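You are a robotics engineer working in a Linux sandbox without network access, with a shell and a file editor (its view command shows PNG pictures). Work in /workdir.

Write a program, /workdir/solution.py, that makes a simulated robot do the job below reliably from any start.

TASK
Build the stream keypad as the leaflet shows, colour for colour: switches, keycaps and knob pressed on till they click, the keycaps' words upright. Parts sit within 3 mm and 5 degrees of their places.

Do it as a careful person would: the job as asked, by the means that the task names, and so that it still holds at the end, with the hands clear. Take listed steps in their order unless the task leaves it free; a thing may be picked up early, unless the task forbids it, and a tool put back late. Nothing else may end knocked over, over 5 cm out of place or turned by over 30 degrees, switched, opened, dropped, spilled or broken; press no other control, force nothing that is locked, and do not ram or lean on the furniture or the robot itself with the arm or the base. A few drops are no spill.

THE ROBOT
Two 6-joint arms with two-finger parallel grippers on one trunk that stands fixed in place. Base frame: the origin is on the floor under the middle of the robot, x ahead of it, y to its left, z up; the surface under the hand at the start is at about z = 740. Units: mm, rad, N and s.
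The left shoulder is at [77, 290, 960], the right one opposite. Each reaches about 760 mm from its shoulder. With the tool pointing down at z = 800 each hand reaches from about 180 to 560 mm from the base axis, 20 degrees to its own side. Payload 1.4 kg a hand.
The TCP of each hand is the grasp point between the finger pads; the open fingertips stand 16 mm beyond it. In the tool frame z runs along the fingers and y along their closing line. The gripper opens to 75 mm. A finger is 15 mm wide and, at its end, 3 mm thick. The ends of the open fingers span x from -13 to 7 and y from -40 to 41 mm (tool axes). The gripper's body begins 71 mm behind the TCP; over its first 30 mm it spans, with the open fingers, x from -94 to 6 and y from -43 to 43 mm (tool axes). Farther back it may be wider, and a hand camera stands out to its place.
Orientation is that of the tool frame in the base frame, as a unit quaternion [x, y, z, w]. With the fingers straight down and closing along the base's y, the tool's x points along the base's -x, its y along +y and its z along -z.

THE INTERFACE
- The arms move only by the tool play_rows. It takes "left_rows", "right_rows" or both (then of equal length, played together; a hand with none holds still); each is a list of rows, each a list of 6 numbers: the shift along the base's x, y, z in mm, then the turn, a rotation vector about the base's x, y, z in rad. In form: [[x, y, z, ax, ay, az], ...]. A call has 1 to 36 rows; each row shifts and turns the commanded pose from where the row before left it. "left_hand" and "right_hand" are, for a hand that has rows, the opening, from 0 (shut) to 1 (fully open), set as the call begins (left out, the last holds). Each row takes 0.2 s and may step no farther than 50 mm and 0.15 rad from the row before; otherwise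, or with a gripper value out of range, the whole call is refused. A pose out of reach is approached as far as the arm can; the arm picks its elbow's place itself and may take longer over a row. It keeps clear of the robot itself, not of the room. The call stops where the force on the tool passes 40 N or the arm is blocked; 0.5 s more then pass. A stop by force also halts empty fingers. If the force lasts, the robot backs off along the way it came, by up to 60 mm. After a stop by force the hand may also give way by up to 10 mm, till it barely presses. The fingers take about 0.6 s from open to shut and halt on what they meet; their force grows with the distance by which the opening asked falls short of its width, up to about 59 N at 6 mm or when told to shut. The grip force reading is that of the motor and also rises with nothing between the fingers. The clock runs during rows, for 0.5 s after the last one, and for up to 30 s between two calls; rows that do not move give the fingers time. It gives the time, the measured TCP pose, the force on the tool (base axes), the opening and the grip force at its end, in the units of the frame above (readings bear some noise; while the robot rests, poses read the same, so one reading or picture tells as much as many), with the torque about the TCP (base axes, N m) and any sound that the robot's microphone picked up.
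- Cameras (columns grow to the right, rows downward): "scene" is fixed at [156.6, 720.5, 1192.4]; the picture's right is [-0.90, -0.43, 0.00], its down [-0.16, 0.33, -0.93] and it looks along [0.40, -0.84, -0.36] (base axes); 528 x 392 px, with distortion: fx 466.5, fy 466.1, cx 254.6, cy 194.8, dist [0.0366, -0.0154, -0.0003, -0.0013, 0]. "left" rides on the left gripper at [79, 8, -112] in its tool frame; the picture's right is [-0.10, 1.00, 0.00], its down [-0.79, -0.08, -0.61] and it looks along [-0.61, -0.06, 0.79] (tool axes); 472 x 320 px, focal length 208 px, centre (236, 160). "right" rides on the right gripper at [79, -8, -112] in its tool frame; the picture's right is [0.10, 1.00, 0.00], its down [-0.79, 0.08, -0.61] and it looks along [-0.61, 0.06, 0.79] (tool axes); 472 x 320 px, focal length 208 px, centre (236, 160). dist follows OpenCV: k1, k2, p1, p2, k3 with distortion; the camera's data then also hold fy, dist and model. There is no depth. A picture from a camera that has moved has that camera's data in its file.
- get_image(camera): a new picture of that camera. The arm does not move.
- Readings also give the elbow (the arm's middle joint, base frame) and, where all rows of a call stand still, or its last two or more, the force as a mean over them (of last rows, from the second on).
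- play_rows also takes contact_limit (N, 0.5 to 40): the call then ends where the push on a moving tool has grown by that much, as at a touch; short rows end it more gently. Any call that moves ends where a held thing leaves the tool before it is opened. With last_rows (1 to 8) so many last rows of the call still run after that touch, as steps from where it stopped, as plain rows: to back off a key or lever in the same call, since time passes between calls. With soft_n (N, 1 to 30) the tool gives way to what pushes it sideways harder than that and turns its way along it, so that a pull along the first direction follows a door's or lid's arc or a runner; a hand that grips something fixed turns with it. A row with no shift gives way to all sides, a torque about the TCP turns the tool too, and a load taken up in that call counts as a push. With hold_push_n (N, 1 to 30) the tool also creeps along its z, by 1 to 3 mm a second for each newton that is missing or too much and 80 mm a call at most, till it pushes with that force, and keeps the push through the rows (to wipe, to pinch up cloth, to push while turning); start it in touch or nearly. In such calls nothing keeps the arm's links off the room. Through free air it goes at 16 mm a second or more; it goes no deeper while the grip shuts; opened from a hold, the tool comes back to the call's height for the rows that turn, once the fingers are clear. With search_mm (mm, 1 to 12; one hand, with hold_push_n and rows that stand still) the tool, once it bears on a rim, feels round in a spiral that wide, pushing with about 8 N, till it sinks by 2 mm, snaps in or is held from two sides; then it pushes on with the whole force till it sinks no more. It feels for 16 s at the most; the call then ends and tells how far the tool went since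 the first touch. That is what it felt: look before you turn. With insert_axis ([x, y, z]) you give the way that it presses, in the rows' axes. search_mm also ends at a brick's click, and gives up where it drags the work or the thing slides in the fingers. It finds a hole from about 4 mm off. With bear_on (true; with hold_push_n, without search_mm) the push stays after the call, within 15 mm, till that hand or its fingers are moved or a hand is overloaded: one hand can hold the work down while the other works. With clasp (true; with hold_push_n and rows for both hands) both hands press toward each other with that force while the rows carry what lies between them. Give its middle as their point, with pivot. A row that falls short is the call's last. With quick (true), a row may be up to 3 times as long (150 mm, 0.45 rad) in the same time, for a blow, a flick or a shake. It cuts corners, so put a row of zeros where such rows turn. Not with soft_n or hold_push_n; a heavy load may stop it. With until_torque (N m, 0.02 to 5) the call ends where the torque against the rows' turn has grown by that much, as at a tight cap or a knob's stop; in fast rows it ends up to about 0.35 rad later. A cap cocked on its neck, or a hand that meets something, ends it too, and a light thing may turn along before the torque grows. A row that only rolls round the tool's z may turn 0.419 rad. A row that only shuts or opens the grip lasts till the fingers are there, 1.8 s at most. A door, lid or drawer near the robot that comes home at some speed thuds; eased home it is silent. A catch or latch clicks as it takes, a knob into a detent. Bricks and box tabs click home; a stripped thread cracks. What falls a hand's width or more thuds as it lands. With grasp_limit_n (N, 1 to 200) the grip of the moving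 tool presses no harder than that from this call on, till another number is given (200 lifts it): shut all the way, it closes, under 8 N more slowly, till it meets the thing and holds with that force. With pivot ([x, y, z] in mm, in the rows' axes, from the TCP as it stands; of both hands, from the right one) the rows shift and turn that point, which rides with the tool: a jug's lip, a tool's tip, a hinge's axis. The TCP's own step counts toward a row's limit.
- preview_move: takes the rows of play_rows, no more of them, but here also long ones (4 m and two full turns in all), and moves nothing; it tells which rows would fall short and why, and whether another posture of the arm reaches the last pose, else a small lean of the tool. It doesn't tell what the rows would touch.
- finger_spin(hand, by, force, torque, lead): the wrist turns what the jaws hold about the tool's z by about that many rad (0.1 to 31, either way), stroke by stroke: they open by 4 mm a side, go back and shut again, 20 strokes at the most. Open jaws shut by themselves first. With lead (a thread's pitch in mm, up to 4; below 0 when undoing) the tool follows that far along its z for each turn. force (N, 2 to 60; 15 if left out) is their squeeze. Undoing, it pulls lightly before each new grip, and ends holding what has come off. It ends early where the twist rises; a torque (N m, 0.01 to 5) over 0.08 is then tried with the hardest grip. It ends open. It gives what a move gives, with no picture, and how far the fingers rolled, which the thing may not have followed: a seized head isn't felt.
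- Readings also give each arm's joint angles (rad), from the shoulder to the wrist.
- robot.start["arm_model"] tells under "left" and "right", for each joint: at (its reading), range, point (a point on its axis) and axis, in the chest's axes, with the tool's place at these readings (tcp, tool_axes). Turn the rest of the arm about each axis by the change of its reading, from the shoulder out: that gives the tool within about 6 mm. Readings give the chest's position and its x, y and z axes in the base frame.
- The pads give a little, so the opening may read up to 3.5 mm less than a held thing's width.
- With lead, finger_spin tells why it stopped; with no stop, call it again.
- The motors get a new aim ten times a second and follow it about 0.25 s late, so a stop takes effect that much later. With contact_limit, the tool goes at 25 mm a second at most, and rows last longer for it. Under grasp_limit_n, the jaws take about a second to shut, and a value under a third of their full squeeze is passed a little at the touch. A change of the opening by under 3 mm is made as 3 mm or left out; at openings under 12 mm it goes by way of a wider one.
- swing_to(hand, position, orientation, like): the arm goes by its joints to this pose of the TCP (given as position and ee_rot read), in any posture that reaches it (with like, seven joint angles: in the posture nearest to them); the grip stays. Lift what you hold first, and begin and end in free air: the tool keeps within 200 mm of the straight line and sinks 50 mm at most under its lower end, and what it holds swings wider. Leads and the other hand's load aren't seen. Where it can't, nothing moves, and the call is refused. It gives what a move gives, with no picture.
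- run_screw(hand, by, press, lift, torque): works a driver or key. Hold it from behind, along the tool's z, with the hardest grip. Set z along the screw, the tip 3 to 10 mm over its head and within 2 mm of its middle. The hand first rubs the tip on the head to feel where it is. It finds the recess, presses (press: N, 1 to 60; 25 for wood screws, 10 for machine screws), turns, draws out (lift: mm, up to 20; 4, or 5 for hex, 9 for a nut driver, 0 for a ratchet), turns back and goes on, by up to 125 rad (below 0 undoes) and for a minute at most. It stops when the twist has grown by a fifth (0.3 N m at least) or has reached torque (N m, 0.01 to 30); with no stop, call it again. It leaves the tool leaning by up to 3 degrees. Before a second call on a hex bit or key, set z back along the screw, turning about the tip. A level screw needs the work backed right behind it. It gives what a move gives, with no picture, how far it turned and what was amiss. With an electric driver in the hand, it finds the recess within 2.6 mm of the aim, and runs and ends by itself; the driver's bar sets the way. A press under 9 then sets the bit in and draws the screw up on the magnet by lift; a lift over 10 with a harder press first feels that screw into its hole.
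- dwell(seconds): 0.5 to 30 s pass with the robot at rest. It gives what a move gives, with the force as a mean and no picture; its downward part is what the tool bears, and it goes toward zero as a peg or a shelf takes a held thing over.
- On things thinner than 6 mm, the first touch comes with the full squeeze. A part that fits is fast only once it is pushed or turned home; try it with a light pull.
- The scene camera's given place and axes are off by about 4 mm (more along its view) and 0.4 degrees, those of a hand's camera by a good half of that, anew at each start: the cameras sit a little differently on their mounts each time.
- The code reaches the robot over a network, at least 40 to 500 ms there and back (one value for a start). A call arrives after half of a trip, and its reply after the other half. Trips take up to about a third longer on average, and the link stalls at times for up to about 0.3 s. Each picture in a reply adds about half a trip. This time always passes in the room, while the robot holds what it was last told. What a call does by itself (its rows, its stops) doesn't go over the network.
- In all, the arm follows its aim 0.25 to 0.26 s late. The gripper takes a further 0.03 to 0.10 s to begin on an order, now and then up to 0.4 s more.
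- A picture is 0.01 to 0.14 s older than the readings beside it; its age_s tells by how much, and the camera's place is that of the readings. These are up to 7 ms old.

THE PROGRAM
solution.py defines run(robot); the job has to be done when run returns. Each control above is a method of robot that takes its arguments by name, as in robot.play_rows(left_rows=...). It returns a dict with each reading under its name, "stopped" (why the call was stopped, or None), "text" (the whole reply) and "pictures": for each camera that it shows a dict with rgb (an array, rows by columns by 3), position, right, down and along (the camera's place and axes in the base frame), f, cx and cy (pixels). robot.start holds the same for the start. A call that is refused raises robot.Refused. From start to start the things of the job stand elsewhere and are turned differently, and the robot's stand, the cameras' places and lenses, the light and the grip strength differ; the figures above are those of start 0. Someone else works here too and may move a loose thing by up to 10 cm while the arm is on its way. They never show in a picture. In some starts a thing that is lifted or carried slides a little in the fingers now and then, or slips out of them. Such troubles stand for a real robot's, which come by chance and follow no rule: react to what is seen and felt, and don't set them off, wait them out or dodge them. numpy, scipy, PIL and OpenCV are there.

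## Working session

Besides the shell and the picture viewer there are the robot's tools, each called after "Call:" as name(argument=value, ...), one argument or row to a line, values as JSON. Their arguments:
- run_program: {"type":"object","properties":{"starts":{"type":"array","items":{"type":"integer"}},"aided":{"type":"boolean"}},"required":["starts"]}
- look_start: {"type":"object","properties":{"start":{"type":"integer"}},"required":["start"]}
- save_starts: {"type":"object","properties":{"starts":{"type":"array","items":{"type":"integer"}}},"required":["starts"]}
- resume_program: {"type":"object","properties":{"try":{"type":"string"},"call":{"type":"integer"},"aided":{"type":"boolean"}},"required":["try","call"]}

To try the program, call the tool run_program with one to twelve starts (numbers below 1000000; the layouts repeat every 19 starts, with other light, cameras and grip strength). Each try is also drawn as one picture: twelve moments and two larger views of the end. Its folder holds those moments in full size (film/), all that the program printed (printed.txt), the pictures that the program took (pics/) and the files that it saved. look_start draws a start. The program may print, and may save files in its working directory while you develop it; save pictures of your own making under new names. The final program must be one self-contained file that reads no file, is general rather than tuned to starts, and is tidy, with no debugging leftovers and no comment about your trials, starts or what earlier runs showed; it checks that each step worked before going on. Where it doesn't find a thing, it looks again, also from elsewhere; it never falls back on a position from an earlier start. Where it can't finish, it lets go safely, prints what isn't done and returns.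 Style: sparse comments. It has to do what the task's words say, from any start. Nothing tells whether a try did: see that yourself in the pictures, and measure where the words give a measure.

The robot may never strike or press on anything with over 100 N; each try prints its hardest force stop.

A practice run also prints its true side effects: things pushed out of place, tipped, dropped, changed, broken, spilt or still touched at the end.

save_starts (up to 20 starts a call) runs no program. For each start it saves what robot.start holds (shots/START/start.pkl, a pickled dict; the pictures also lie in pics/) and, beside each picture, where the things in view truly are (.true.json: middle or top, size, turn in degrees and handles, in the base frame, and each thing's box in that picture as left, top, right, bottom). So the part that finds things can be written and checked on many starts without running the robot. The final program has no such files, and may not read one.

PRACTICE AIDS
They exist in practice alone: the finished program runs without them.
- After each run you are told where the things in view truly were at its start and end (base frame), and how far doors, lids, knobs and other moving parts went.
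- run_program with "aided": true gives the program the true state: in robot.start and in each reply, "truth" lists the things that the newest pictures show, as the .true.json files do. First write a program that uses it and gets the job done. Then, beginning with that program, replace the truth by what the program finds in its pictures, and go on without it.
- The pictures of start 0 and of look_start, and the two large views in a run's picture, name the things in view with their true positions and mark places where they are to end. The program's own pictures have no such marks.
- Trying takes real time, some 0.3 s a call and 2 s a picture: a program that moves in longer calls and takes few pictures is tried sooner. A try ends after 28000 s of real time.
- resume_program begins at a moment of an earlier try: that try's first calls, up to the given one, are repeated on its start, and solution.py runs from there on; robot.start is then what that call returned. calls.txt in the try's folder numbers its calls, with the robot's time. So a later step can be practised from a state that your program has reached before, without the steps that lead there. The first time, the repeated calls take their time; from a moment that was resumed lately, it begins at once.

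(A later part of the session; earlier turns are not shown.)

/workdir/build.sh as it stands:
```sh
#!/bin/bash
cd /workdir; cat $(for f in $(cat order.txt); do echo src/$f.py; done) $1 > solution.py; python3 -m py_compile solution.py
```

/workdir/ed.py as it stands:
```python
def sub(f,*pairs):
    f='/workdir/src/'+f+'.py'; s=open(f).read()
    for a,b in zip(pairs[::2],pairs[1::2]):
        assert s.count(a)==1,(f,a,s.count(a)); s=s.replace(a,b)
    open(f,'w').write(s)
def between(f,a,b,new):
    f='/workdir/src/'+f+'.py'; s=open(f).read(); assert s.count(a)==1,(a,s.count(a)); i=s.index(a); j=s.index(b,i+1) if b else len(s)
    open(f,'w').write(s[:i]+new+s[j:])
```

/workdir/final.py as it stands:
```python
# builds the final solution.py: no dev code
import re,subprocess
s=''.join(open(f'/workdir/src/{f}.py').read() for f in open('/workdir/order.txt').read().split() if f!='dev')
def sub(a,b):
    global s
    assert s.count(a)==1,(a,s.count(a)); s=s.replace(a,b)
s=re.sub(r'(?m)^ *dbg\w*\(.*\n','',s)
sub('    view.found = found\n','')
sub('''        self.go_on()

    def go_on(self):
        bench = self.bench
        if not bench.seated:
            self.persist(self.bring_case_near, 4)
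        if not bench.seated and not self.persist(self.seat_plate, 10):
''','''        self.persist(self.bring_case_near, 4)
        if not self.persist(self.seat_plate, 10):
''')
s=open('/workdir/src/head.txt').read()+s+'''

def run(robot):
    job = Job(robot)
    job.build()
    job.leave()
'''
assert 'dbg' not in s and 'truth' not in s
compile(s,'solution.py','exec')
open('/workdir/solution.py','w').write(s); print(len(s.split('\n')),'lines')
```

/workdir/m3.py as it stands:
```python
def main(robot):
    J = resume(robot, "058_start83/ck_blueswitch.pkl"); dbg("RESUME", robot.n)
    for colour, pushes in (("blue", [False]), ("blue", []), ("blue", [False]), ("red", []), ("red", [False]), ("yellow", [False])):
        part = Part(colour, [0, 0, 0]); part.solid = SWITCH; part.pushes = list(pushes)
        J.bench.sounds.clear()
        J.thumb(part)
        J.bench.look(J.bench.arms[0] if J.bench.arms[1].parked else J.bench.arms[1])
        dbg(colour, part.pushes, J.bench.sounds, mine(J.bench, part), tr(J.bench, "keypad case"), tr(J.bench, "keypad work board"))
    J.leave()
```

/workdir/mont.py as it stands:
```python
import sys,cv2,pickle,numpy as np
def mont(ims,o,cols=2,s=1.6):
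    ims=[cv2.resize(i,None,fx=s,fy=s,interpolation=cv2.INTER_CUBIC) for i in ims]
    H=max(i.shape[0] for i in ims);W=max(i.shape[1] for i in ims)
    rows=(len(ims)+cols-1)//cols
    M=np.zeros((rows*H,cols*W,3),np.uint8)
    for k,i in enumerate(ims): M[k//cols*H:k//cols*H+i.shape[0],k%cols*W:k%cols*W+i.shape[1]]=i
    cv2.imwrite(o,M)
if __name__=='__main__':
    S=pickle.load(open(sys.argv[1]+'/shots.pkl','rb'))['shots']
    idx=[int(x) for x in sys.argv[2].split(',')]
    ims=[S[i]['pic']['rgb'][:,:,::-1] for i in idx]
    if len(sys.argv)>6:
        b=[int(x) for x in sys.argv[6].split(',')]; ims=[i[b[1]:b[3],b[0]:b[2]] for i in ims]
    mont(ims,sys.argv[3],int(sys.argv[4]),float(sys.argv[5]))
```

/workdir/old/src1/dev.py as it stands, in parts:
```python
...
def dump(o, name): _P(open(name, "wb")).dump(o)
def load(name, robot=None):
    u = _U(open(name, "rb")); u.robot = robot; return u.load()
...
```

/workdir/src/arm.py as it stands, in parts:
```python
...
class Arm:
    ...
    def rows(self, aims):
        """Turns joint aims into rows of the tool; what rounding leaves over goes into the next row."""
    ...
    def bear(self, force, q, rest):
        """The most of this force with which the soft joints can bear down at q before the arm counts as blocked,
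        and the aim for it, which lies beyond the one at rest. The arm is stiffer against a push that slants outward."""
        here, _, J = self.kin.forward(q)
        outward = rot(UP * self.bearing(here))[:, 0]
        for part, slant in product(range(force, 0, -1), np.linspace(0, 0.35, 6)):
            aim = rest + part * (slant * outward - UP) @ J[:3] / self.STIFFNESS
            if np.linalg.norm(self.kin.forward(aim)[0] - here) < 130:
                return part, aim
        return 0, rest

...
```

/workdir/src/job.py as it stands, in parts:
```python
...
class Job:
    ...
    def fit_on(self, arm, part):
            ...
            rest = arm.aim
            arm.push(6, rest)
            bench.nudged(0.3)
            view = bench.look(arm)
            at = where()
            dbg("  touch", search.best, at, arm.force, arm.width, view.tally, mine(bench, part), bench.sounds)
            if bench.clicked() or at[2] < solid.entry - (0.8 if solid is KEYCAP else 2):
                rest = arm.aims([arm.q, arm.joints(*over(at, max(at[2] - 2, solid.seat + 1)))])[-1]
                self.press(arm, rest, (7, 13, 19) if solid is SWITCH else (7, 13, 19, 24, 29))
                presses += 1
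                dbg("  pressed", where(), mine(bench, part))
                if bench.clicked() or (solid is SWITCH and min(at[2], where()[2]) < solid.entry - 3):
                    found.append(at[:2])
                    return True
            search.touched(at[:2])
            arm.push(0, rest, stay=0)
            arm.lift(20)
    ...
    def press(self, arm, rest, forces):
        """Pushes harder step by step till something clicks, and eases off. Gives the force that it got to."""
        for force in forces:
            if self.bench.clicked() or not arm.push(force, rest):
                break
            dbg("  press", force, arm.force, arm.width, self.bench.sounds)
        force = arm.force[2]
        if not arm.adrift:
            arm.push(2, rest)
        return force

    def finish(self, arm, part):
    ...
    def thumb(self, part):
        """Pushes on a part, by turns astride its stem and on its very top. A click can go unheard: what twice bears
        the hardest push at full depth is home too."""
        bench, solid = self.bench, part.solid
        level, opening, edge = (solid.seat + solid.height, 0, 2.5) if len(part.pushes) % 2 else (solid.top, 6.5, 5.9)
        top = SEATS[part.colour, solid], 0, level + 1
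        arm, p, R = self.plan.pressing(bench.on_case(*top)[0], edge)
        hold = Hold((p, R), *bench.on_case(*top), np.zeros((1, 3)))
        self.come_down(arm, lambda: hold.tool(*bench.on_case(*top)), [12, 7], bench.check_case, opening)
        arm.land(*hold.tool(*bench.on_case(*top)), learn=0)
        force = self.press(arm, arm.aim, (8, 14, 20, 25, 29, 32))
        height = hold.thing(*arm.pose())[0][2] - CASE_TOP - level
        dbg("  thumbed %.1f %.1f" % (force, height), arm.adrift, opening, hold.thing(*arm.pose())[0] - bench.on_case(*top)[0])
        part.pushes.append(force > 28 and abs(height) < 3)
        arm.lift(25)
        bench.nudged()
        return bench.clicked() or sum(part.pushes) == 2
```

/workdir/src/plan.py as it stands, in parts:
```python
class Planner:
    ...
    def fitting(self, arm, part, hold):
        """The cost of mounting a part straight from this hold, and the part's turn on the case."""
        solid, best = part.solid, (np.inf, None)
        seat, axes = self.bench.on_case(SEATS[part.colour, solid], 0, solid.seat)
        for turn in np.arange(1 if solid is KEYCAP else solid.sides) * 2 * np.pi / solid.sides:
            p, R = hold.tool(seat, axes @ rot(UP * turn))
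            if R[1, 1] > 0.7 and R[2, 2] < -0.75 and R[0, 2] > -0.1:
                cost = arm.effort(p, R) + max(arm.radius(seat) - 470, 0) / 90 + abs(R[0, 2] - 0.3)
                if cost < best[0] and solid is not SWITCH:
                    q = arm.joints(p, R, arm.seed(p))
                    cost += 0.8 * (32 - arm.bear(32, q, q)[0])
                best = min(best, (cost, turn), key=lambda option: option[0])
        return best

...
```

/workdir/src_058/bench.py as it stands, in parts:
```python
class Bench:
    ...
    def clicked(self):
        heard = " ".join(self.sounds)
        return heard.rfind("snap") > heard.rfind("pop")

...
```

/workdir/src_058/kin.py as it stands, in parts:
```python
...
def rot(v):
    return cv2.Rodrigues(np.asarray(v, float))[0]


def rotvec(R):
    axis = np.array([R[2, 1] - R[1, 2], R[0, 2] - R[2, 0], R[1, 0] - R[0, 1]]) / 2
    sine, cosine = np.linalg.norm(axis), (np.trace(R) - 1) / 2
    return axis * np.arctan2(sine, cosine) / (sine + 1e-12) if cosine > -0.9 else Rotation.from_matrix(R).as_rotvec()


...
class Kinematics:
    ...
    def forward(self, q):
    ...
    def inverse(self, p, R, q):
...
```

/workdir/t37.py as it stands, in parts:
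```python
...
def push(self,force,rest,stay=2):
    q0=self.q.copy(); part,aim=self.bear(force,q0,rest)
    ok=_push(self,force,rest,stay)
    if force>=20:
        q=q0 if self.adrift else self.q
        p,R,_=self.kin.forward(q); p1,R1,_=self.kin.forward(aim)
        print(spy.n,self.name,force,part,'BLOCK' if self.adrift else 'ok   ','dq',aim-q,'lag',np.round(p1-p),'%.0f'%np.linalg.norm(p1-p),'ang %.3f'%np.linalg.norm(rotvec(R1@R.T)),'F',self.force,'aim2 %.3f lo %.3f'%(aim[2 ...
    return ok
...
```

```bash
cd /workdir && cat > t38.py <<'E'
from lib2 import *
np.set_printoptions(precision=3,suppress=True,linewidth=200)
S=pickle.load(open('shots/0/start.pkl','rb'))
out=[]
for d in sorted(glob.glob('runs/0[3-6]*')):
    try: L=pickle.load(open(d+'/log.pkl','rb'))['log']
    except Exception: continue
    sent={}; prev={}
    for i,(n,kw,r) in enumerate(L):
        if n=='get_image' or 'chest position' not in r: continue
        for h in ('left','right'):
            meas=np.array(r[h+'_position']),Rotation.from_quat(r[h+'_ee_rot']).as_matrix()
            if n=='swing_to' and kw['hand']==h: sent[h]=np.array(kw['position']),Rotation.from_quat(kw['orientation']).as_matrix()
            if h+'_rows' in kw and h in sent:
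                p,R=sent[h]; rows=kw[h+'_rows']; st=r['stopped'] or ''
                k=int(st.split('row ')[1].split()[0]) if 'row ' in st else len(rows)
                for row in rows[:k]: p,R=p+row[:3],rot(row[3:])@R
                sent[h]=p,R
                ref=prev.get(h) if st else r
                if ref and np.linalg.norm(p-ref[h+'_position'])>70 and ('blocked' in st or not st) and len(rows)<=8:
                    K=Kinematics(S['arm_model'][h],np.array(r['chest position'])); q=np.array(ref[h+'_joint angles'])[K.use]
                    p0,R0,_=K.forward(q)
                    aim,miss=K.inverse(p+p0-ref[h+'_position'],R,q)
                    out.append((bool(st),aim-q,p-ref[h+'_position'],np.linalg.norm(rotvec(R@R0.T)),r.get(h+'_mean force',r[h+'_force'])[2],d[5:],i,miss,np.linalg.norm((p0-K.point[0])[:2])))
                if st: sent[h]=meas
            prev[h]=r
pickle.dump(out,open('/tmp/blk.pkl','wb'))
print(len(out))
for o in sorted([o for o in out if o[0]],key=lambda o:o[1][1]): print('BLK',o[1],np.round(o[2]),'%.0f ang %.2f F %.1f'%(np.linalg.norm(o[2]),o[3],o[4]),o[5],o[6],'%.1f r %.0f'%o[7:])
ok=[o for o in out if not o[0]]
for key in (lambda o:-o[1][1],lambda o:-np.linalg.norm(o[2]),lambda o:-abs(o[1][3]),lambda o:-o[4]):
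  print()
  for o in sorted(ok,key=key)[:10]: print('ok ',o[1],np.round(o[2]),'%.0f ang %.2f F %.1f'%(np.linalg.norm(o[2]),o[3],o[4]),o[5],o[6],'%.1f r %.0f'%o[7:])
E
python t38.py
```

```text
687
BLK [ 0.002  0.112  0.067  0.174 -0.066  0.007] [-68.  52. -91.] 125 ang 0.36 F 14.2 058_start87 206 0.0 r 604
BLK [ 0.002  0.131  0.071  0.192 -0.06   0.01 ] [-88. -48. -91.] 135 ang 0.39 F 19.2 042_start12 1149 0.0 r 516
BLK [-0.003  0.158  0.077  0.169 -0.099  0.011] [ -76.  -60. -121.] 155 ang 0.41 F 20.4 047_start2 498 0.0 r 616
BLK [-0.006  0.182  0.099  0.061 -0.018 -0.004] [ -73.   47. -109.] 139 ang 0.34 F 27.6 047_start2 731 0.0 r 537
BLK [-0.005  0.185  0.097  0.056 -0.008 -0.005] [ -72.   47. -109.] 139 ang 0.34 F 27.6 047_start2 711 0.0 r 536
BLK [-0.007  0.187  0.1   -0.023  0.027 -0.008] [ -51.  -45. -107.] 126 ang 0.27 F 29.3 054_start55 220 0.0 r 507
BLK [-0.021  0.187  0.077 -0.038  0.059  0.005] [ -33.   47. -113.] 127 ang 0.24 F 28.2 055_start58 56 0.0 r 550
BLK [-0.005  0.189  0.086 -0.11  -0.034  0.016] [ -39.   19. -114.] 122 ang 0.17 F 4.5 060_start83 109 0.0 r 537
BLK [-0.008  0.189  0.087 -0.104 -0.033  0.017] [ -37.  -23. -119.] 126 ang 0.17 F 5.6 060_start83 49 0.0 r 558
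BLK [-0.011  0.189  0.094 -0.039  0.015 -0.003] [ -50.  -36. -111.] 127 ang 0.25 F 30.1 055_start58 163 0.0 r 519
BLK [-0.019  0.189  0.087 -0.062  0.036 -0.007] [ -39.  -39. -111.] 124 ang 0.22 F 28.9 055_start58 179 0.0 r 522
BLK [-0.006  0.191  0.09  -0.013  0.025 -0.01 ] [ -51.  -44. -106.] 126 ang 0.27 F 29.5 054_start55 234 0.0 r 507
BLK [-0.005  0.191  0.088 -0.017  0.024 -0.008] [ -51.  -42. -106.] 125 ang 0.26 F 28.6 054_start55 248 0.0 r 506
BLK [-0.005  0.194  0.095  0.058 -0.022 -0.003] [ -74.   46. -113.] 142 ang 0.35 F 4.8 047_start2 747 0.0 r 536
BLK [-0.002  0.196  0.084 -0.06  -0.017  0.007] [ -51.   25. -114.] 127 ang 0.22 F 0.6 060_start83 92 0.0 r 525

ok  [-0.001  0.243 -0.152  0.132  0.032 -0.006] [-33. -19. -77.] 86 ang 0.23 F 21.6 042_start0 1688 0.0 r 507
ok  [-0.002  0.175  0.081 -0.01  -0.015  0.001] [ -55.   27. -102.] 119 ang 0.25 F 28.2 060_start83 91 0.0 r 525
ok  [-0.005  0.174  0.087 -0.009 -0.03   0.005] [ -57.   31. -106.] 125 ang 0.25 F 28.5 060_start83 108 0.0 r 537
ok  [-0.008  0.171  0.087 -0.014 -0.029  0.006] [ -52.  -33. -110.] 126 ang 0.25 F 26.8 060_start83 48 0.0 r 558
ok  [-0.006  0.171  0.088  0.025  0.002 -0.01 ] [-59. -37. -99.] 122 ang 0.29 F 27.4 055_start58 178 0.0 r 522
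ok  [-0.005  0.169  0.081  0.054 -0.021 -0.004] [ -63.   40. -100.] 125 ang 0.30 F 25.2 047_start2 746 0.0 r 536
ok  [-0.005  0.168  0.088  0.008 -0.002 -0.004] [-56. -33. -98.] 118 ang 0.26 F 27.3 055_start58 162 0.0 r 519
ok  [-0.026  0.168  0.092 -0.011  0.033 -0.011] [ -41.   51. -109.] 127 ang 0.25 F 26.9 058_start88 290 0.0 r 560
ok  [-0.005  0.167  0.076 -0.011  0.02  -0.007] [-44. -37. -93.] 110 ang 0.23 F 26.5 054_start55 247 0.0 r 506
ok  [-0.006  0.167  0.078 -0.007  0.02  -0.009] [-45. -38. -93.] 110 ang 0.24 F 26.4 054_start55 233 0.0 r 507

ok  [ 0.001  0.147  0.069  0.114 -0.057  0.01 ] [ -65.  -48. -103.] 131 ang 0.33 F 19.6 047_start12 154 0.0 r 591
ok  [-0.023  0.165  0.105 -0.003  0.025 -0.006] [ -46.   50. -110.] 130 ang 0.27 F 26.4 055_start58 80 0.0 r 557
ok  [-0.001  0.125  0.066  0.182 -0.069  0.   ] [-83. -45. -87.] 128 ang 0.38 F 20.4 047_start12 355 0.0 r 513
ok  [-0.026  0.168  0.092 -0.011  0.033 -0.011] [ -41.   51. -109.] 127 ang 0.25 F 26.9 058_start88 290 0.0 r 560
ok  [-0.018  0.164  0.09   0.034  0.014 -0.008] [ -52.   49. -106.] 127 ang 0.29 F 24.8 055_start58 93 0.0 r 555
ok  [-0.024  0.156  0.115 -0.01   0.027 -0.008] [ -45.   50. -108.] 127 ang 0.26 F 26.4 055_start58 94 0.0 r 556
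ok  [-0.01   0.133  0.058  0.128 -0.053  0.007] [ -51.  -54. -103.] 127 ang 0.32 F 17.8 058_start76 265 0.0 r 622
ok  [ 0.004  0.125  0.087  0.137 -0.047 -0.016] [-76. -47. -90.] 127 ang 0.36 F 19.6 047_start12 830 0.0 r 547
ok  [ 0.     0.12   0.068  0.187 -0.039  0.001] [-85. -43. -83.] 127 ang 0.38 F 19.3 058_start88 424 0.0 r 501
ok  [-0.017  0.161  0.093  0.035  0.012 -0.005] [ -52.   48. -105.] 127 ang 0.29 F 25.6 055_start58 79 0.0 r 556

ok  [ 0.001  0.1    0.064  0.205 -0.044  0.007] [-85.  43. -62.] 114 ang 0.37 F 19.5 058_start89 205 0.0 r 398
ok  [ 0.003  0.072  0.06   0.191 -0.053  0.006] [-72.  43. -53.] 99 ang 0.32 F 13.7 051_start54 143 0.0 r 424
ok  [ 0.     0.12   0.068  0.187 -0.039  0.001] [-85. -43. -83.] 127 ang 0.38 F 19.3 058_start88 424 0.0 r 501
ok  [ 0.004  0.103  0.075  0.183 -0.021 -0.002] [-77.  54. -72.] 118 ang 0.36 F 17.0 054_start72 307 0.0 r 486
ok  [-0.002  0.114  0.061  0.182 -0.069  0.012] [-79.  48. -66.] 114 ang 0.36 F 22.0 058_start92 142 0.0 r 424
ok  [-0.001  0.125  0.066  0.182 -0.069  0.   ] [-83. -45. -87.] 128 ang 0.38 F 20.4 047_start12 355 0.0 r 513
ok  [0.    0.11  0.065 0.175 0.025 0.01 ] [-76. -49. -65.] 111 ang 0.35 F 17.1 051_start53 686 0.0 r 477
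ok  [ 0.003  0.115  0.06   0.172 -0.072  0.016] [-80.  43. -65.] 112 ang 0.35 F 21.9 058_start80 156 0.0 r 423
ok  [-0.002  0.115  0.062  0.169 -0.071  0.015] [-79.  44. -65.] 112 ang 0.35 F 23.0 058_start80 147 0.0 r 423
ok  [ 0.     0.115  0.064  0.167 -0.069  0.018] [-80.  44. -66.] 112 ang 0.35 F 22.5 058_start80 123 0.0 r 423

ok  [-0.005  0.174  0.087 -0.009 -0.03   0.005] [ -57.   31. -106.] 125 ang 0.25 F 28.5 060_start83 108 0.0 r 537
ok  [-0.002  0.175  0.081 -0.01  -0.015  0.001] [ -55.   27. -102.] 119 ang 0.25 F 28.2 060_start83 91 0.0 r 525
ok  [-0.006  0.171  0.088  0.025  0.002 -0.01 ] [-59. -37. -99.] 122 ang 0.29 F 27.4 055_start58 178 0.0 r 522
ok  [-0.005  0.168  0.088  0.008 -0.002 -0.004] [-56. -33. -98.] 118 ang 0.26 F 27.3 055_start58 162 0.0 r 519
ok  [-0.026  0.168  0.092 -0.011  0.033 -0.011] [ -41.   51. -109.] 127 ang 0.25 F 26.9 058_start88 290 0.0 r 560
ok  [-0.008  0.171  0.087 -0.014 -0.029  0.006] [ -52.  -33. -110.] 126 ang 0.25 F 26.8 060_start83 48 0.0 r 558
ok  [-0.005  0.167  0.076 -0.011  0.02  -0.007] [-44. -37. -93.] 110 ang 0.23 F 26.5 054_start55 247 0.0 r 506
ok  [-0.007  0.162  0.09  -0.016  0.023 -0.009] [-44. -39. -94.] 111 ang 0.24 F 26.5 054_start55 219 0.0 r 507
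ok  [-0.006  0.167  0.078 -0.007  0.02  -0.009] [-45. -38. -93.] 110 ang 0.24 F 26.4 054_start55 233 0.0 r 507
ok  [-0.023  0.165  0.105 -0.003  0.025 -0.006] [ -46.   50. -110.] 130 ang 0.27 F 26.4 055_start58 80 0.0 r 557
```

```bash
cd /workdir && cat > /tmp/e.py <<'E'
import sys; sys.path.insert(0,'/workdir')
from ed import *
sub('arm', '''            if np.linalg.norm(self.kin.forward(aim)[0] - here) < 130:
''', '''            if (aim - q)[1] < 0.178 and np.linalg.norm(self.kin.forward(aim)[0] - here) < 128:
''')
sub('plan', '0.8 * (32 - arm.bear(32, q, q)[0])', '0.8 * (31 - arm.bear(31, q, q)[0])')
sub('job', '(7, 13, 19, 24, 29))', '(7, 13, 19, 24, 29, 35))', '(8, 14, 20, 25, 29, 32)', '(8, 14, 20, 25, 32)',
'''        for force in forces:
            if self.bench.clicked() or not arm.push(force, rest):
                break
            dbg("  press", force, arm.force, arm.width, self.bench.sounds)
        force = arm.force[2]
        if not arm.adrift:
            arm.push(2, rest)
        return force
''', '''        most = 0
        for force in forces:
            if self.bench.clicked():
                break
            whole = arm.push(force, rest)
            dbg("  press", force, arm.force, arm.width, self.bench.sounds, whole)
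            most = max(most, arm.force[2])
            if not whole:
                break
        if not arm.adrift:
            arm.push(2, rest)
        return most
''', 'force > 28 and', 'force > 25.5 and', 'sum(part.pushes) == 2', 'sum(part.pushes) == 3',
'''A click can go unheard: what twice bears
        the hardest push at full depth is home too."""''', '''A click can go unheard: what bears the
        hardest push three times at full depth is home too."""''')
E
python /tmp/e.py; ./build.sh m3.py
```

```text
(no output)
```

Call:
resume_program(
  try="058_start83",
  call=437,
  aided=true,
)

```text
start 83: the program ran to its end; ended at 1166 s after 112 calls; force stops 0; side effects: none; picture: runs/061_start83/film.png
truly, at the start (base frame, mm): keypad case middle [633.0, 43.0, 766.0], turned -89.0 degrees; switch plate middle [723.0, 44.0, 759.0], turned -89.0 degrees; keypad switch middle [507.0, -49.0, 757.0], turned 115.0 degrees; stream keycap middle [548.0, 262.0, 754.0], turned -68.0 degrees; keypad switch middle [416.0, 188.0, 748.0], turned -89.0 degrees; stream keycap middle [609.0, -165.0, 754.0], turned 139.0 degrees; keypad switch middle [546.0, 15.0, 757.0], turned -82.0 degrees; stream keycap middle [389.0, -20.0, 745.0], turned 64.0 degrees; keypad switch middle [550.0, -268.0, 747.0], turned -108.0 degrees; stream keycap middle [525.0, -213.0, 754.0], turned 26.0 degrees; keypad switch middle [415.0, 151.0, 748.0], turned -120.0 degrees; stream keycap middle [435.0, 0.0, 745.0], turned 142.0 degrees; keypad switch middle [449.0, 184.0, 747.0], turned -159.0 degrees; stream keycap middle [585.0, 249.0, 754.0], turned 116.0 degrees; volume knob middle [425.0, -71.0, 748.0], turned -70.0 degrees
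truly, at the end (base frame, mm): keypad case middle [533.0, -26.0, 766.0], turned -90.0 degrees; switch plate middle [533.0, -9.0, 771.0], turned -90.0 degrees; keypad switch middle [533.0, 51.0, 777.0], turned 179.0 degrees; stream keycap middle [548.0, 261.0, 754.0], turned -68.0 degrees; keypad switch middle [533.0, 27.0, 777.0], turned -90.0 degrees; stream keycap middle [609.0, -165.0, 754.0], turned 139.0 degrees; keypad switch middle [533.0, 3.0, 777.0], turned -90.0 degrees; stream keycap middle [389.0, -20.0, 745.0], turned 64.0 degrees; keypad switch middle [550.0, -268.0, 747.0], turned -108.0 degrees; stream keycap middle [525.0, -213.0, 754.0], turned 26.0 degrees; keypad switch middle [415.0, 151.0, 748.0], turned -120.0 degrees; stream keycap middle [435.0, 0.0, 745.0], turned 142.0 degrees; stream keycap middle [585.0, 249.0, 754.0], turned 116.0 degrees; volume knob middle [425.0, -71.0, 748.0], turned -70.0 degrees; teal t-shirt middle [652.0, 470.0, 751.0], its own corners (two of the hem, then the upper outer ends) [[495.0, 424.0, 749.0], [495.0, 516.0, 750.0], [597.0, 570.0, 750.0], [597.0, 369.0, 750.0]], the middle of its top edge [469.0, 470.0, 742.0], 28% lying open
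Not mounted: green switch, purple switch, orange switch, white keycap, green keycap, orange keycap, red keycap, blue keycap, yellow keycap, teal knob
```

```bash
cd /workdir && python final.py; d=$(ls -d runs/* | tail -1); echo $d; grep -v hover $d/out.txt | cut -c1-200
```

```text
2089 lines
runs/061_start83
437 RESUME 437
447   press 8 [ 0.4  1.4 12.8] 0.0 [] True
448   press 14 [-0.6  1.3 18.6] 0.0 [] True
449   press 20 [-5.2 -1.5 22.3] 0.0 ['snap'] True
450   thumbed 22.3 0.5 False 0 [-1.4  0.2 -0.5]
452 blue [False, np.False_] ['snap'] TRUE du 0 dv 0 h 0 yaw 0 tilt 0 [([532.0, -26.0, 766.0], -90.0, 0)] [([629.0, 43.0, 748.0], -89.0, 0)]
462   press 8 [-1.4 -0.1  9.8] 6.1 [] True
463   press 14 [-1.7  0.1 16.2] 6.1 [] True
464   press 20 [-0.4  0.  22.6] 6.1 [] True
465   press 25 [-6.2 -2.9 25.9] 6.1 [] True
466   press 32 [-7.4 -3.6 28.9] 6.1 [] False
467   thumbed 28.9 -0.1 False 6.5 [-0.6  0.1 -1.1]
469 blue [np.True_] [] TRUE du 0 dv 0 h 0 yaw 0 tilt 0 [([532.0, -26.0, 766.0], -90.0, 0)] [([629.0, 43.0, 748.0], -89.0, 0)]
483   press 8 [ 0.5  1.8 12.6] 0.0 [] True
484   press 14 [-4.1 -1.7 16.3] 0.0 [] True
485   press 20 [-1.4  0.4 22.9] 0.0 [] True
486   press 25 [-5.5 -2.  26.9] 0.0 [] True
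487   press 32 [-7.1 -2.6 28.2] 0.0 [] False
488   thumbed 28.2 1.2 False 0 [0.6 1.1 0.2]
490 blue [False, np.True_] [] TRUE du 0 dv 0 h 0 yaw 0 tilt 0 [([532.0, -26.0, 766.0], -90.0, 0)] [([629.0, 43.0, 748.0], -89.0, 0)]
505   press 8 [-2.9  1.1  9.1] 6.8 [] True
506   press 14 [-4.6  1.9 15.6] 6.8 [] True
507   press 20 [-2.6  0.5 21.4] 6.8 [] True
508   press 25 [-1.  -0.1 27.5] 6.8 [] True
509   press 32 [-8.2  3.2 29.2] 6.8 [] False
510   thumbed 29.2 0.7 False 6.5 [ 3.2 -1.8 -0.3]
512 red [np.True_] [] TRUE du 0 dv 1 h 0 yaw -91 tilt 0 [([532.0, -26.0, 766.0], -90.0, 0)] [([629.0, 43.0, 748.0], -89.0, 0)]
524   press 8 [-5.8  3.  10.5] 0.0 [] True
525   press 14 [-1.2  0.  17.6] 0.0 [] True
526   press 20 [-4.4  1.3 23.4] 0.0 [] True
527   press 25 [-4.8  1.8 28.1] 0.0 [] True
528   press 32 [-10.7   4.8  30. ] 0.0 [] False
529 STOP left stopped in row 1 (left hand): the arm was blocked (hand on something outside); the commanded pose is now the measured one [-0.5 -0.4  3.3]
529   thumbed 30.0 1.8 True 0 [-1.  -2.5  0.8]
532 red [False, np.True_] [] TRUE du 0 dv 1 h 0 yaw -91 tilt 0 [([532.0, -26.0, 766.0], -90.0, 0)] [([629.0, 43.0, 748.0], -89.0, 0)]
540   press 8 [-2.8  1.  11.3] 0.0 [] True
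541   press 14 [-3.9  1.6 16.8] 0.0 [] True
542   press 20 [-3.   0.5 23.2] 0.0 [] True
543   press 25 [-6.9  2.2 27.3] 0.0 [] True
544   press 32 [-10.4   4.4  29.3] 0.0 [] False
545   thumbed 29.3 1.7 False 0 [-1.3 -1.8  0.7]
547 yellow [False, np.True_] [] TRUE du 0 dv 0 h 0 yaw 0 tilt 0 [([533.0, -26.0, 766.0], -90.0, 0)] [([629.0, 43.0, 748.0], -89.0, 0)]
```

```bash
cd /workdir && python - <<'E'
from ed import *
sub('arm','(aim - q)[1] < 0.178','(aim - q)[1] < 0.175')
E
python final.py; cat src/head.txt; cat src/cam.py src/edges.py src/flat.py
```

```text
2089 lines
"""Builds the stream keypad: the switch plate, six switches, six keycaps and the knob.

The hand cameras keep correcting the arms' errors against the edges of the work board and the case.
Lengths are in mm and angles in rad, in the base frame."""


class View:
    """A picture with the place of its camera: axes holds the picture's right, down and along as columns."""

    def __init__(self, pic):
        self.rgb = np.ascontiguousarray(pic["rgb"])
        self.size = np.array(self.rgb.shape[1::-1])
        self.image = self.rgb.astype(np.float32)
        self.f = np.array([pic["f"], pic.get("fy", pic["f"])], float)
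        self.c = np.array([pic["cx"], pic["cy"]], float) - 0.5
        self.at = np.array(pic["position"], float)
        u, _, vt = np.linalg.svd(np.array([pic["right"], pic["down"], pic["along"]], float).T)
        self.axes = u @ vt

    def pixel(self, points):
        q = (np.asarray(points, float) - self.at) @ self.axes
        return q[..., :2] / np.maximum(q[..., 2:], 1.0) * self.f + self.c

    def ray(self, pixels):
        xy = (np.asarray(pixels, float) - self.c) / self.f
        return np.concatenate([xy, np.ones_like(xy[..., :1])], -1) @ self.axes.T

    def on_level(self, pixels, z):
        d = self.ray(pixels)
        return self.at + d * ((z - self.at[2]) / np.minimum(d[..., 2:], -1e-3))


LIGHT, GREEN, BRASS = range(3)
MIXES = np.array([[1 / 3, 1 / 3, 1 / 3], [-0.5, 1, -0.5], [0.7, 0.3, -1]], np.float32)
TIP = 14.1


def sample(image, pixels):
    shape = pixels.shape[:-1]
    if not pixels.size:
        return np.zeros(shape + image.shape[2:], image.dtype)
    flat = np.ascontiguousarray(pixels.reshape(shape[0], -1, 2), np.float32)
    out = cv2.remap(image, flat, None, cv2.INTER_LINEAR, borderMode=cv2.BORDER_REPLICATE)
    return out.reshape(shape + image.shape[2:])


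def edge(a, b, channel, step, line=0, sigma=0.35):
    """Samples on a level edge, with the higher value on its left seen from above, or on a thin bright stripe that
    lies line mm from the next. Columns: point, direction, channel, line, sigma in pixels."""
    a, b = np.array(a, float), np.array(b, float)
    length = np.linalg.norm(b - a)
    n = max(1, int(length / step))
    t = (np.arange(n)[:, None] + 0.5) / n
    return np.c_[a + t * (b - a), np.tile(np.r_[(b - a) / length, channel, line, sigma], (n, 1))]


def outline(u, v, a, b, z, channel, step, trim=1.5, **kw):
    """The four edges of a rectangle of half sides a and b; z may differ for front, right, back and left."""
    c = np.array([(u - a, v - b), (u + a, v - b), (u + a, v + b), (u - a, v + b)], float)
    out = []
    for i, h in enumerate(np.broadcast_to(z, 4)):
        p, q = c[i], c[(i + 1) % 4]
        d = (q - p) / np.linalg.norm(q - p) * trim
        out.append(edge([*(p + d), h], [*(q - d), h], channel, step, **kw))
    return np.vstack(out)


def flipped(edges):
    return edges * [1, 1, 1, -1, -1, -1, 1, 1, 1]


def moved(edges, R, t):
    return np.c_[edges[:, :3] @ R.T + t, edges[:, 3:6] @ R.T, edges[:, 6:]]


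def find_edges(view, edges, reach, hidden):
    """Seeks each sample across its edge. Gives the pixel found, the normal and a weight (0 where none is found)."""
    at = view.pixel(edges[:, :3])
    along = view.pixel(edges[:, :3] + edges[:, 3:6]) - at
    along /= np.linalg.norm(along, axis=1, keepdims=True) + 1e-9
    normal = np.c_[-along[:, 1], along[:, 0]]
    half = int(np.ceil(2 * reach)) + 6
    s = np.arange(-half, half + 1) / 2
    grid = at[:, None] + s[None, :, None] * normal[:, None]
    rgb = sum(sample(view.image, grid + k * along[:, None]) for k in (-2, -1, 0, 1, 2)) / 5
    value = np.einsum("nsc,nc->ns", rgb, MIXES[edges[:, 6].astype(int)])
    step = gaussian_filter1d(value, 1.5, axis=1, order=1, mode="nearest") * -4.5
    stripe = gaussian_filter1d(value, 2.0, axis=1, order=2, mode="nearest") * -16
    reply = np.where(edges[:, 7:8] > 0, stripe, step)
    blocked = sample(hidden, grid) > 0
    blocked |= (grid < 2).any(-1) | (grid > view.size - 3).any(-1)
    blocked = maximum_filter1d(blocked.view(np.uint8), 7, axis=1) > 0
    peak = (reply > np.roll(reply, 1, 1)) & (reply >= np.roll(reply, -1, 1)) & (np.abs(s) <= reach) & ~blocked
    score = np.where(peak, reply * np.exp(-0.5 * (s / reach) ** 2), -1)
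    k = np.clip(score.argmax(1), 1, 2 * half - 1)
    i = np.arange(len(k))
    a, b, c = reply[i, k - 1], reply[i, k], reply[i, k + 1]
    offset = s[k] + 0.25 * (c - a) / np.maximum(2 * b - a - c, 1e-6)
    seen = ~blocked[:, half] & ((edges[:, :3] - view.at) @ view.axes[:, 2] > 25)
    found = seen & (score[i, k] > 0) & (b > np.where(edges[:, 7] > 0, 2.0, 5.0))
    weight = found / (edges[:, 8] ** 2 + (2.0 / np.maximum(b, 1)) ** 2)
    return at + np.where(found, offset, 0)[:, None] * normal, normal, weight, seen


def pixel_rate(view, points, normal):
    """How the pixel moves along the normal as the point moves."""
    q = (points - view.at) @ view.axes
    z = np.maximum(q[:, 2], 1.0)
    g = normal * view.f / z[:, None]
    return np.c_[g, -(g * q[:, :2]).sum(1) / z] @ view.axes.T


def finger_edges(width):
    corners = np.array([(6.5, 7.45, -15), (5.9, 2.7, TIP), (5.9, 0, TIP), (-6.1, 0, TIP), (-31, 0.8, -15)])
    out = []
    for side in (-1, 1):
        c = (corners + [0, width / 2, 0]) * [1, side, 1]
        for i, step in enumerate((3.5, 2, 2.9, 6)):
            out.append(edge(*c[i:i + 2][::-side], LIGHT, step))
    return np.vstack(out)


def finger_hulls(width):
    tip = [(5.9, 0, TIP), (5.9, 2.7, TIP), (-6.1, 0, TIP), (-6.1, 2.7, TIP)]
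    knee = [(6.5, 0, -15), (6.5, 7.5, -15), (-31, 0, -15), (-31, 5, -15)]
    base = [(9, 0, -66), (9, 27, -66), (9, 24, -52), (-90, 0, -60)]
    return [(np.array(part, float) + [0, width / 2, 0]) * [1, side, 1]
            for side in (-1, 1) for part in (tip + knee, knee + base)]


def cover(view, hulls, grow=0):
    mask = np.zeros(view.size[::-1], np.uint8)
    for points in hulls:
        depth = (points - view.at) @ view.axes[:, 2] - 10
        ahead, behind = np.flatnonzero(depth > 0), np.flatnonzero(depth <= 0)
        cuts = [points[i] + (points[k] - points[i]) * depth[i] / (depth[i] - depth[k]) for i, k in product(ahead, behind)]
        if len(ahead):
            pixels = view.pixel(np.vstack([points[ahead], *cuts]))
            cv2.fillConvexPoly(mask, cv2.convexHull(np.round(pixels * 8).astype(np.int32)), 255, shift=3)
    return cv2.dilate(mask, np.ones((2 * grow + 1,) * 2, np.uint8))


def box(u, v, a, b, low, high):
    return np.array([(u + i * a, v + j * b, z) for i in (-1, 1) for j in (-1, 1) for z in (low, high)], float)


@lru_cache(None)
def gripper_points(opening):
    """Points over the fingers, the body and the camera, in the tool's axes."""
    points = [*product((63, 79, 95), range(-24, 25, 12), (-130, -114, -98)), *box(-44, 0, 50, 45, -100, -71)]
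    for z in (TIP + 1, 12, 9, 6, 2, -3, -9, -15, -27, -40, -55):
        back, front, thick = (np.interp(z, (-66, -15, TIP), v) for v in ((-90, -31, -6.1), (9, 6.5, 5.9), (27, 7.5, 2.7)))
        points += product(np.linspace(back, front, 5 if z > 0 else 8), np.outer((-1, 1), (opening / 2, opening / 2 + thick)).flat, [z])
    return np.array(points)


def body_gaps(p, R):
    """How far the camera and the gripper's body are from the robot's stand and from its chest."""
    centres, radii = np.array([(79, 0, -112), (-44, 0, -85)]) @ R.T + p, (36, 92)
    return (np.linalg.norm(np.maximum(centres[:, ::2] - (161, 835), 0), axis=1) - radii).min(), (centres[:, 0] - 90 - radii).min()


TABLE, MAT, RIM, CASE_TOP = 740.0, 749.0, 757.0, 769.1
ROW, PITCH, SHAFT = -17.5, 24.0, 88.0
PLATE, HOLE, RAILS = (86.0, 14.0, 5.0), 7.1, 757.0
SOCKETS, PINS = ROW + PITCH * (np.arange(6) - 2.5), (ROW - 78, ROW + 78)

BOARD_EDGES = np.vstack(
    [flipped(outline(0, -0.5, 268.2, 153, MAT, LIGHT, 10, trim=5, sigma=0.6))]
    + [edge((u, -148, MAT), (u, 148, MAT), LIGHT, 12, line=50) for u in range(-250, 251, 50)]
    + [edge((-262, v, MAT), (262, v, MAT), LIGHT, 12, line=50) for v in range(-100, 101, 50)])
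CASE_OUTLINE = outline(0, 0, 108.9, 38.9, CASE_TOP, LIGHT, 6, trim=5, sigma=0.8)
CASE_EDGES = np.vstack([CASE_OUTLINE, outline(ROW, 0, 86.55, 16.4, CASE_TOP, GREEN, 4)]
                       + [outline(u, 0, 6.75, 6.75, CASE_TOP, LIGHT, 4, line=10) for u in SOCKETS])
PLATE_BOX = box(0, 0, *PLATE[:2], 0, PLATE[2])
PLATE_UNDERSIDE = np.mgrid[-1:1:44j, -1:1:7j, 0:1].reshape(3, -1).T * PLATE


def frame(place):
    return rot([0, 0, place[2]]), np.array([place[0], place[1], 0.0])


def facing(axes):
    """Of a thing's two like turns, the one whose y points away from the robot."""
    return axes @ rot(UP * np.pi * (axes[0, 1] < 0))


def placed(points, place):
    R, t = frame(place)
    return np.asarray(points, float) @ R.T + t


def plate_edges(eye):
    """The plate's outline, which is vague where a side shows, and the rims that hide a hole's wall from eye."""
    (a, b, thick), out = PLATE, []
    corners = [(-a, -b), (a, -b), (a, b), (-a, b)]
    for i, near in enumerate((eye[1] < -b, eye[0] > a, eye[1] > b, eye[0] < -a)):
        z = thick * (0.5 if near else 1)
        out.append(edge((*corners[i], z), (*corners[i - 3], z), BRASS, 4, sigma=1.5 if near else 0.35)[1:-1])
    for u in SOCKETS - ROW:
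        rim = flipped(outline(u, 0, HOLE, HOLE, thick, BRASS, 3, trim=2.5))
        near = [eye[1] < -HOLE, eye[0] > u + HOLE, eye[1] > HOLE, eye[0] < u - HOLE]
        out.append(rim[np.repeat(near, len(rim) // 4)])
    return np.vstack(out)


def seated_edges(eye):
    """The case with the plate on it, which hides the far edge of the circuit board."""
    side = np.sign(eye[1])
    near = edge((ROW + 84 * side, 16.4 * side, CASE_TOP), (ROW - 84 * side, 16.4 * side, CASE_TOP), GREEN, 4)
    seat = [ROW, 0, CASE_TOP]
    return np.vstack([CASE_OUTLINE, near, moved(plate_edges(eye - seat), np.eye(3), seat)])


def usable(view, edges, reach):
    """Thin lines are sought only from close by or where they show far apart, vague edges only from afar."""
    sight = view.at - edges[:, :3]
    apart = edges[:, 7] * view.f[0] * sight[:, 2] / np.linalg.norm(sight, axis=1) / np.linalg.norm(np.cross(sight, edges[:, 3:6]), axis=1)
    return ((edges[:, 7] == 0) | (reach < np.maximum(4.5, apart / 4))) & ((edges[:, 8] < 1.2) | (reach > 2.5))


def seek_rectangle(view, score, z, a, b, band, turns):
    """The best place for a level rectangle of half sides a and b that scores higher than its surround."""
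    cell = 4.0 if a > 150 else 2.0
    x, y = np.meshgrid(np.arange(150, 900, cell), np.arange(-500, 600, cell))
    points = np.stack([x, y, np.full_like(x, z)], -1)
    pixels = view.pixel(points)
    known = (sample(view.gripper, pixels) == 0) & (pixels > 1).all(-1) & (pixels < view.size - 2).all(-1)
    level = sample(score.astype(np.float32), pixels) * known
    n = int((np.hypot(a, b) + band) / cell)
    dx, dy = np.meshgrid(*[np.arange(-n, n + 1) * cell] * 2)
    best = (-np.inf, None)
    for turn in turns:
        c, s = np.cos(turn), np.sin(turn)
        out = np.maximum(np.abs(c * dx + s * dy) - a, np.abs(c * dy - s * dx) - b)
        kernel = np.where(np.abs(out) < band, -np.sign(out), 0).astype(np.float32)
        reply = cv2.filter2D(level, -1, kernel / np.abs(kernel).sum(), borderType=cv2.BORDER_CONSTANT)
        k = np.unravel_index(reply.argmax(), reply.shape)
        if reply[k] > best[0]:
            best = (float(reply[k]), np.array([x[k], y[k], turn]))
    return best


def register(belief, view, things, reaches, offset=0):
    """Corrects the belief by the edges in one picture. things(view) lists name, edges and mask for each thing.
    Gives, for each, how many samples were in view and how many of them fit."""
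    arm, prior, info = view.arm, belief.mean.copy(), np.linalg.inv(belief.cov)
    belief.mean = prior + offset
    for reach in reaches:
        arm.place_camera(view)
        found = []
        for name, edges, hidden in things(view):
            there = moved(edges, *frame(belief[name]))
            sight = view.at - there[:, :3]
            use = usable(view, there, reach) & (sight[:, 2] > 0.17 * np.linalg.norm(sight, axis=1))
            found.append((name, edges[use], *find_edges(view, there[use], reach, hidden)))
        loose = max(1.0, reach / 2.5)
        for _ in range(4):
            rate = arm.place_camera(view)
            A, b, tally = info.copy(), info @ (belief.mean - prior), {}
            for name, edges, pixels, normal, weight, seen in found:
                points = placed(edges[:, :3], belief[name])
                miss = ((view.pixel(points) - pixels) * normal).sum(1)
                g = pixel_rate(view, points, normal)
                J = -np.c_[g, np.cross(points - view.p, g)] @ rate
                J[:, belief.slot[name]] = np.c_[g[:, :2], np.cross(points - frame(belief[name])[1], g)[:, 2]]
                w = 0.25 * weight / loose ** 2 / (1 + (miss / (0.7 * loose)) ** 2) ** 2
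                A += J.T @ (J * w[:, None])
                b += J.T @ (w * miss)
                tally[name] = (int(seen.sum()), int(((np.abs(miss) < 0.8) & (weight > 0)).sum()))
            belief.mean = belief.mean - np.linalg.solve(A, b)
    arm.place_camera(view)
    view.found = found
    return tally, np.linalg.inv(A)


def sight_part(belief, view, seen):
    """Corrects the belief by where a picture shows the part that is being taken, and gives the part's place."""
    pixel, rate = view.pixel(seen), view.arm.place_camera(view)
    belief.fade("part", 1, [0.3, 0.3])
    for _ in range(2):
        point = np.r_[belief["part"], seen[2]]
        g, miss = pixel_rate(view, np.array([point, point]), np.eye(2)), view.pixel(point) - pixel
        J = -np.c_[g, np.cross(point - view.p, g)] @ rate
        J[:, belief.slot["part"]] = g[:, :2]
        spread = J @ belief.cov @ J.T + 0.6 ** 2 * np.eye(2)
        if miss @ np.linalg.solve(spread, miss) < 16:
            break
        belief.reset("part", seen[:2], [20, 20])
    gain = belief.cov @ J.T @ np.linalg.inv(spread)
    belief.mean, belief.cov = belief.mean - gain @ miss, belief.cov - gain @ spread @ gain.T
    view.arm.place_camera(view)
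    return np.r_[belief["part"], seen[2]]


def fit_plate(view, p, R, sigma, hidden, reaches=(6, 4, 3, 2)):
    """The share of the plate's edges that fit one picture, and its pose in all six ways."""
    x, sigma = np.zeros(6), np.array(sigma, float)
    for reach in reaches:
        S = rot(x[3:]) @ R
        edges = plate_edges((view.at - p - x[:3]) @ S)
        edges = edges[usable(view, moved(edges, S, p + x[:3]), reach)]
        pixels, normal, weight, seen = find_edges(view, moved(edges, S, p + x[:3]), reach, hidden)
        loose = max(1.0, reach / 2.5)
        for _ in range(4):
            arms = edges[:, :3] @ (rot(x[3:]) @ R).T
            miss = ((view.pixel(arms + p + x[:3]) - pixels) * normal).sum(1)
            g = pixel_rate(view, arms + p + x[:3], normal)
            J = np.c_[g, np.cross(arms, g)]
            w = 0.25 * weight / loose ** 2 / (1 + (miss / (0.7 * loose)) ** 2) ** 2
            x -= np.linalg.solve(J.T @ (J * w[:, None]) + np.diag(sigma ** -2), J.T @ (w * miss) + x / sigma ** 2)
    return ((np.abs(miss) < 0.8) & (weight > 0)).sum() / (seen.sum() + 15), p + x[:3], rot(x[3:]) @ R
```

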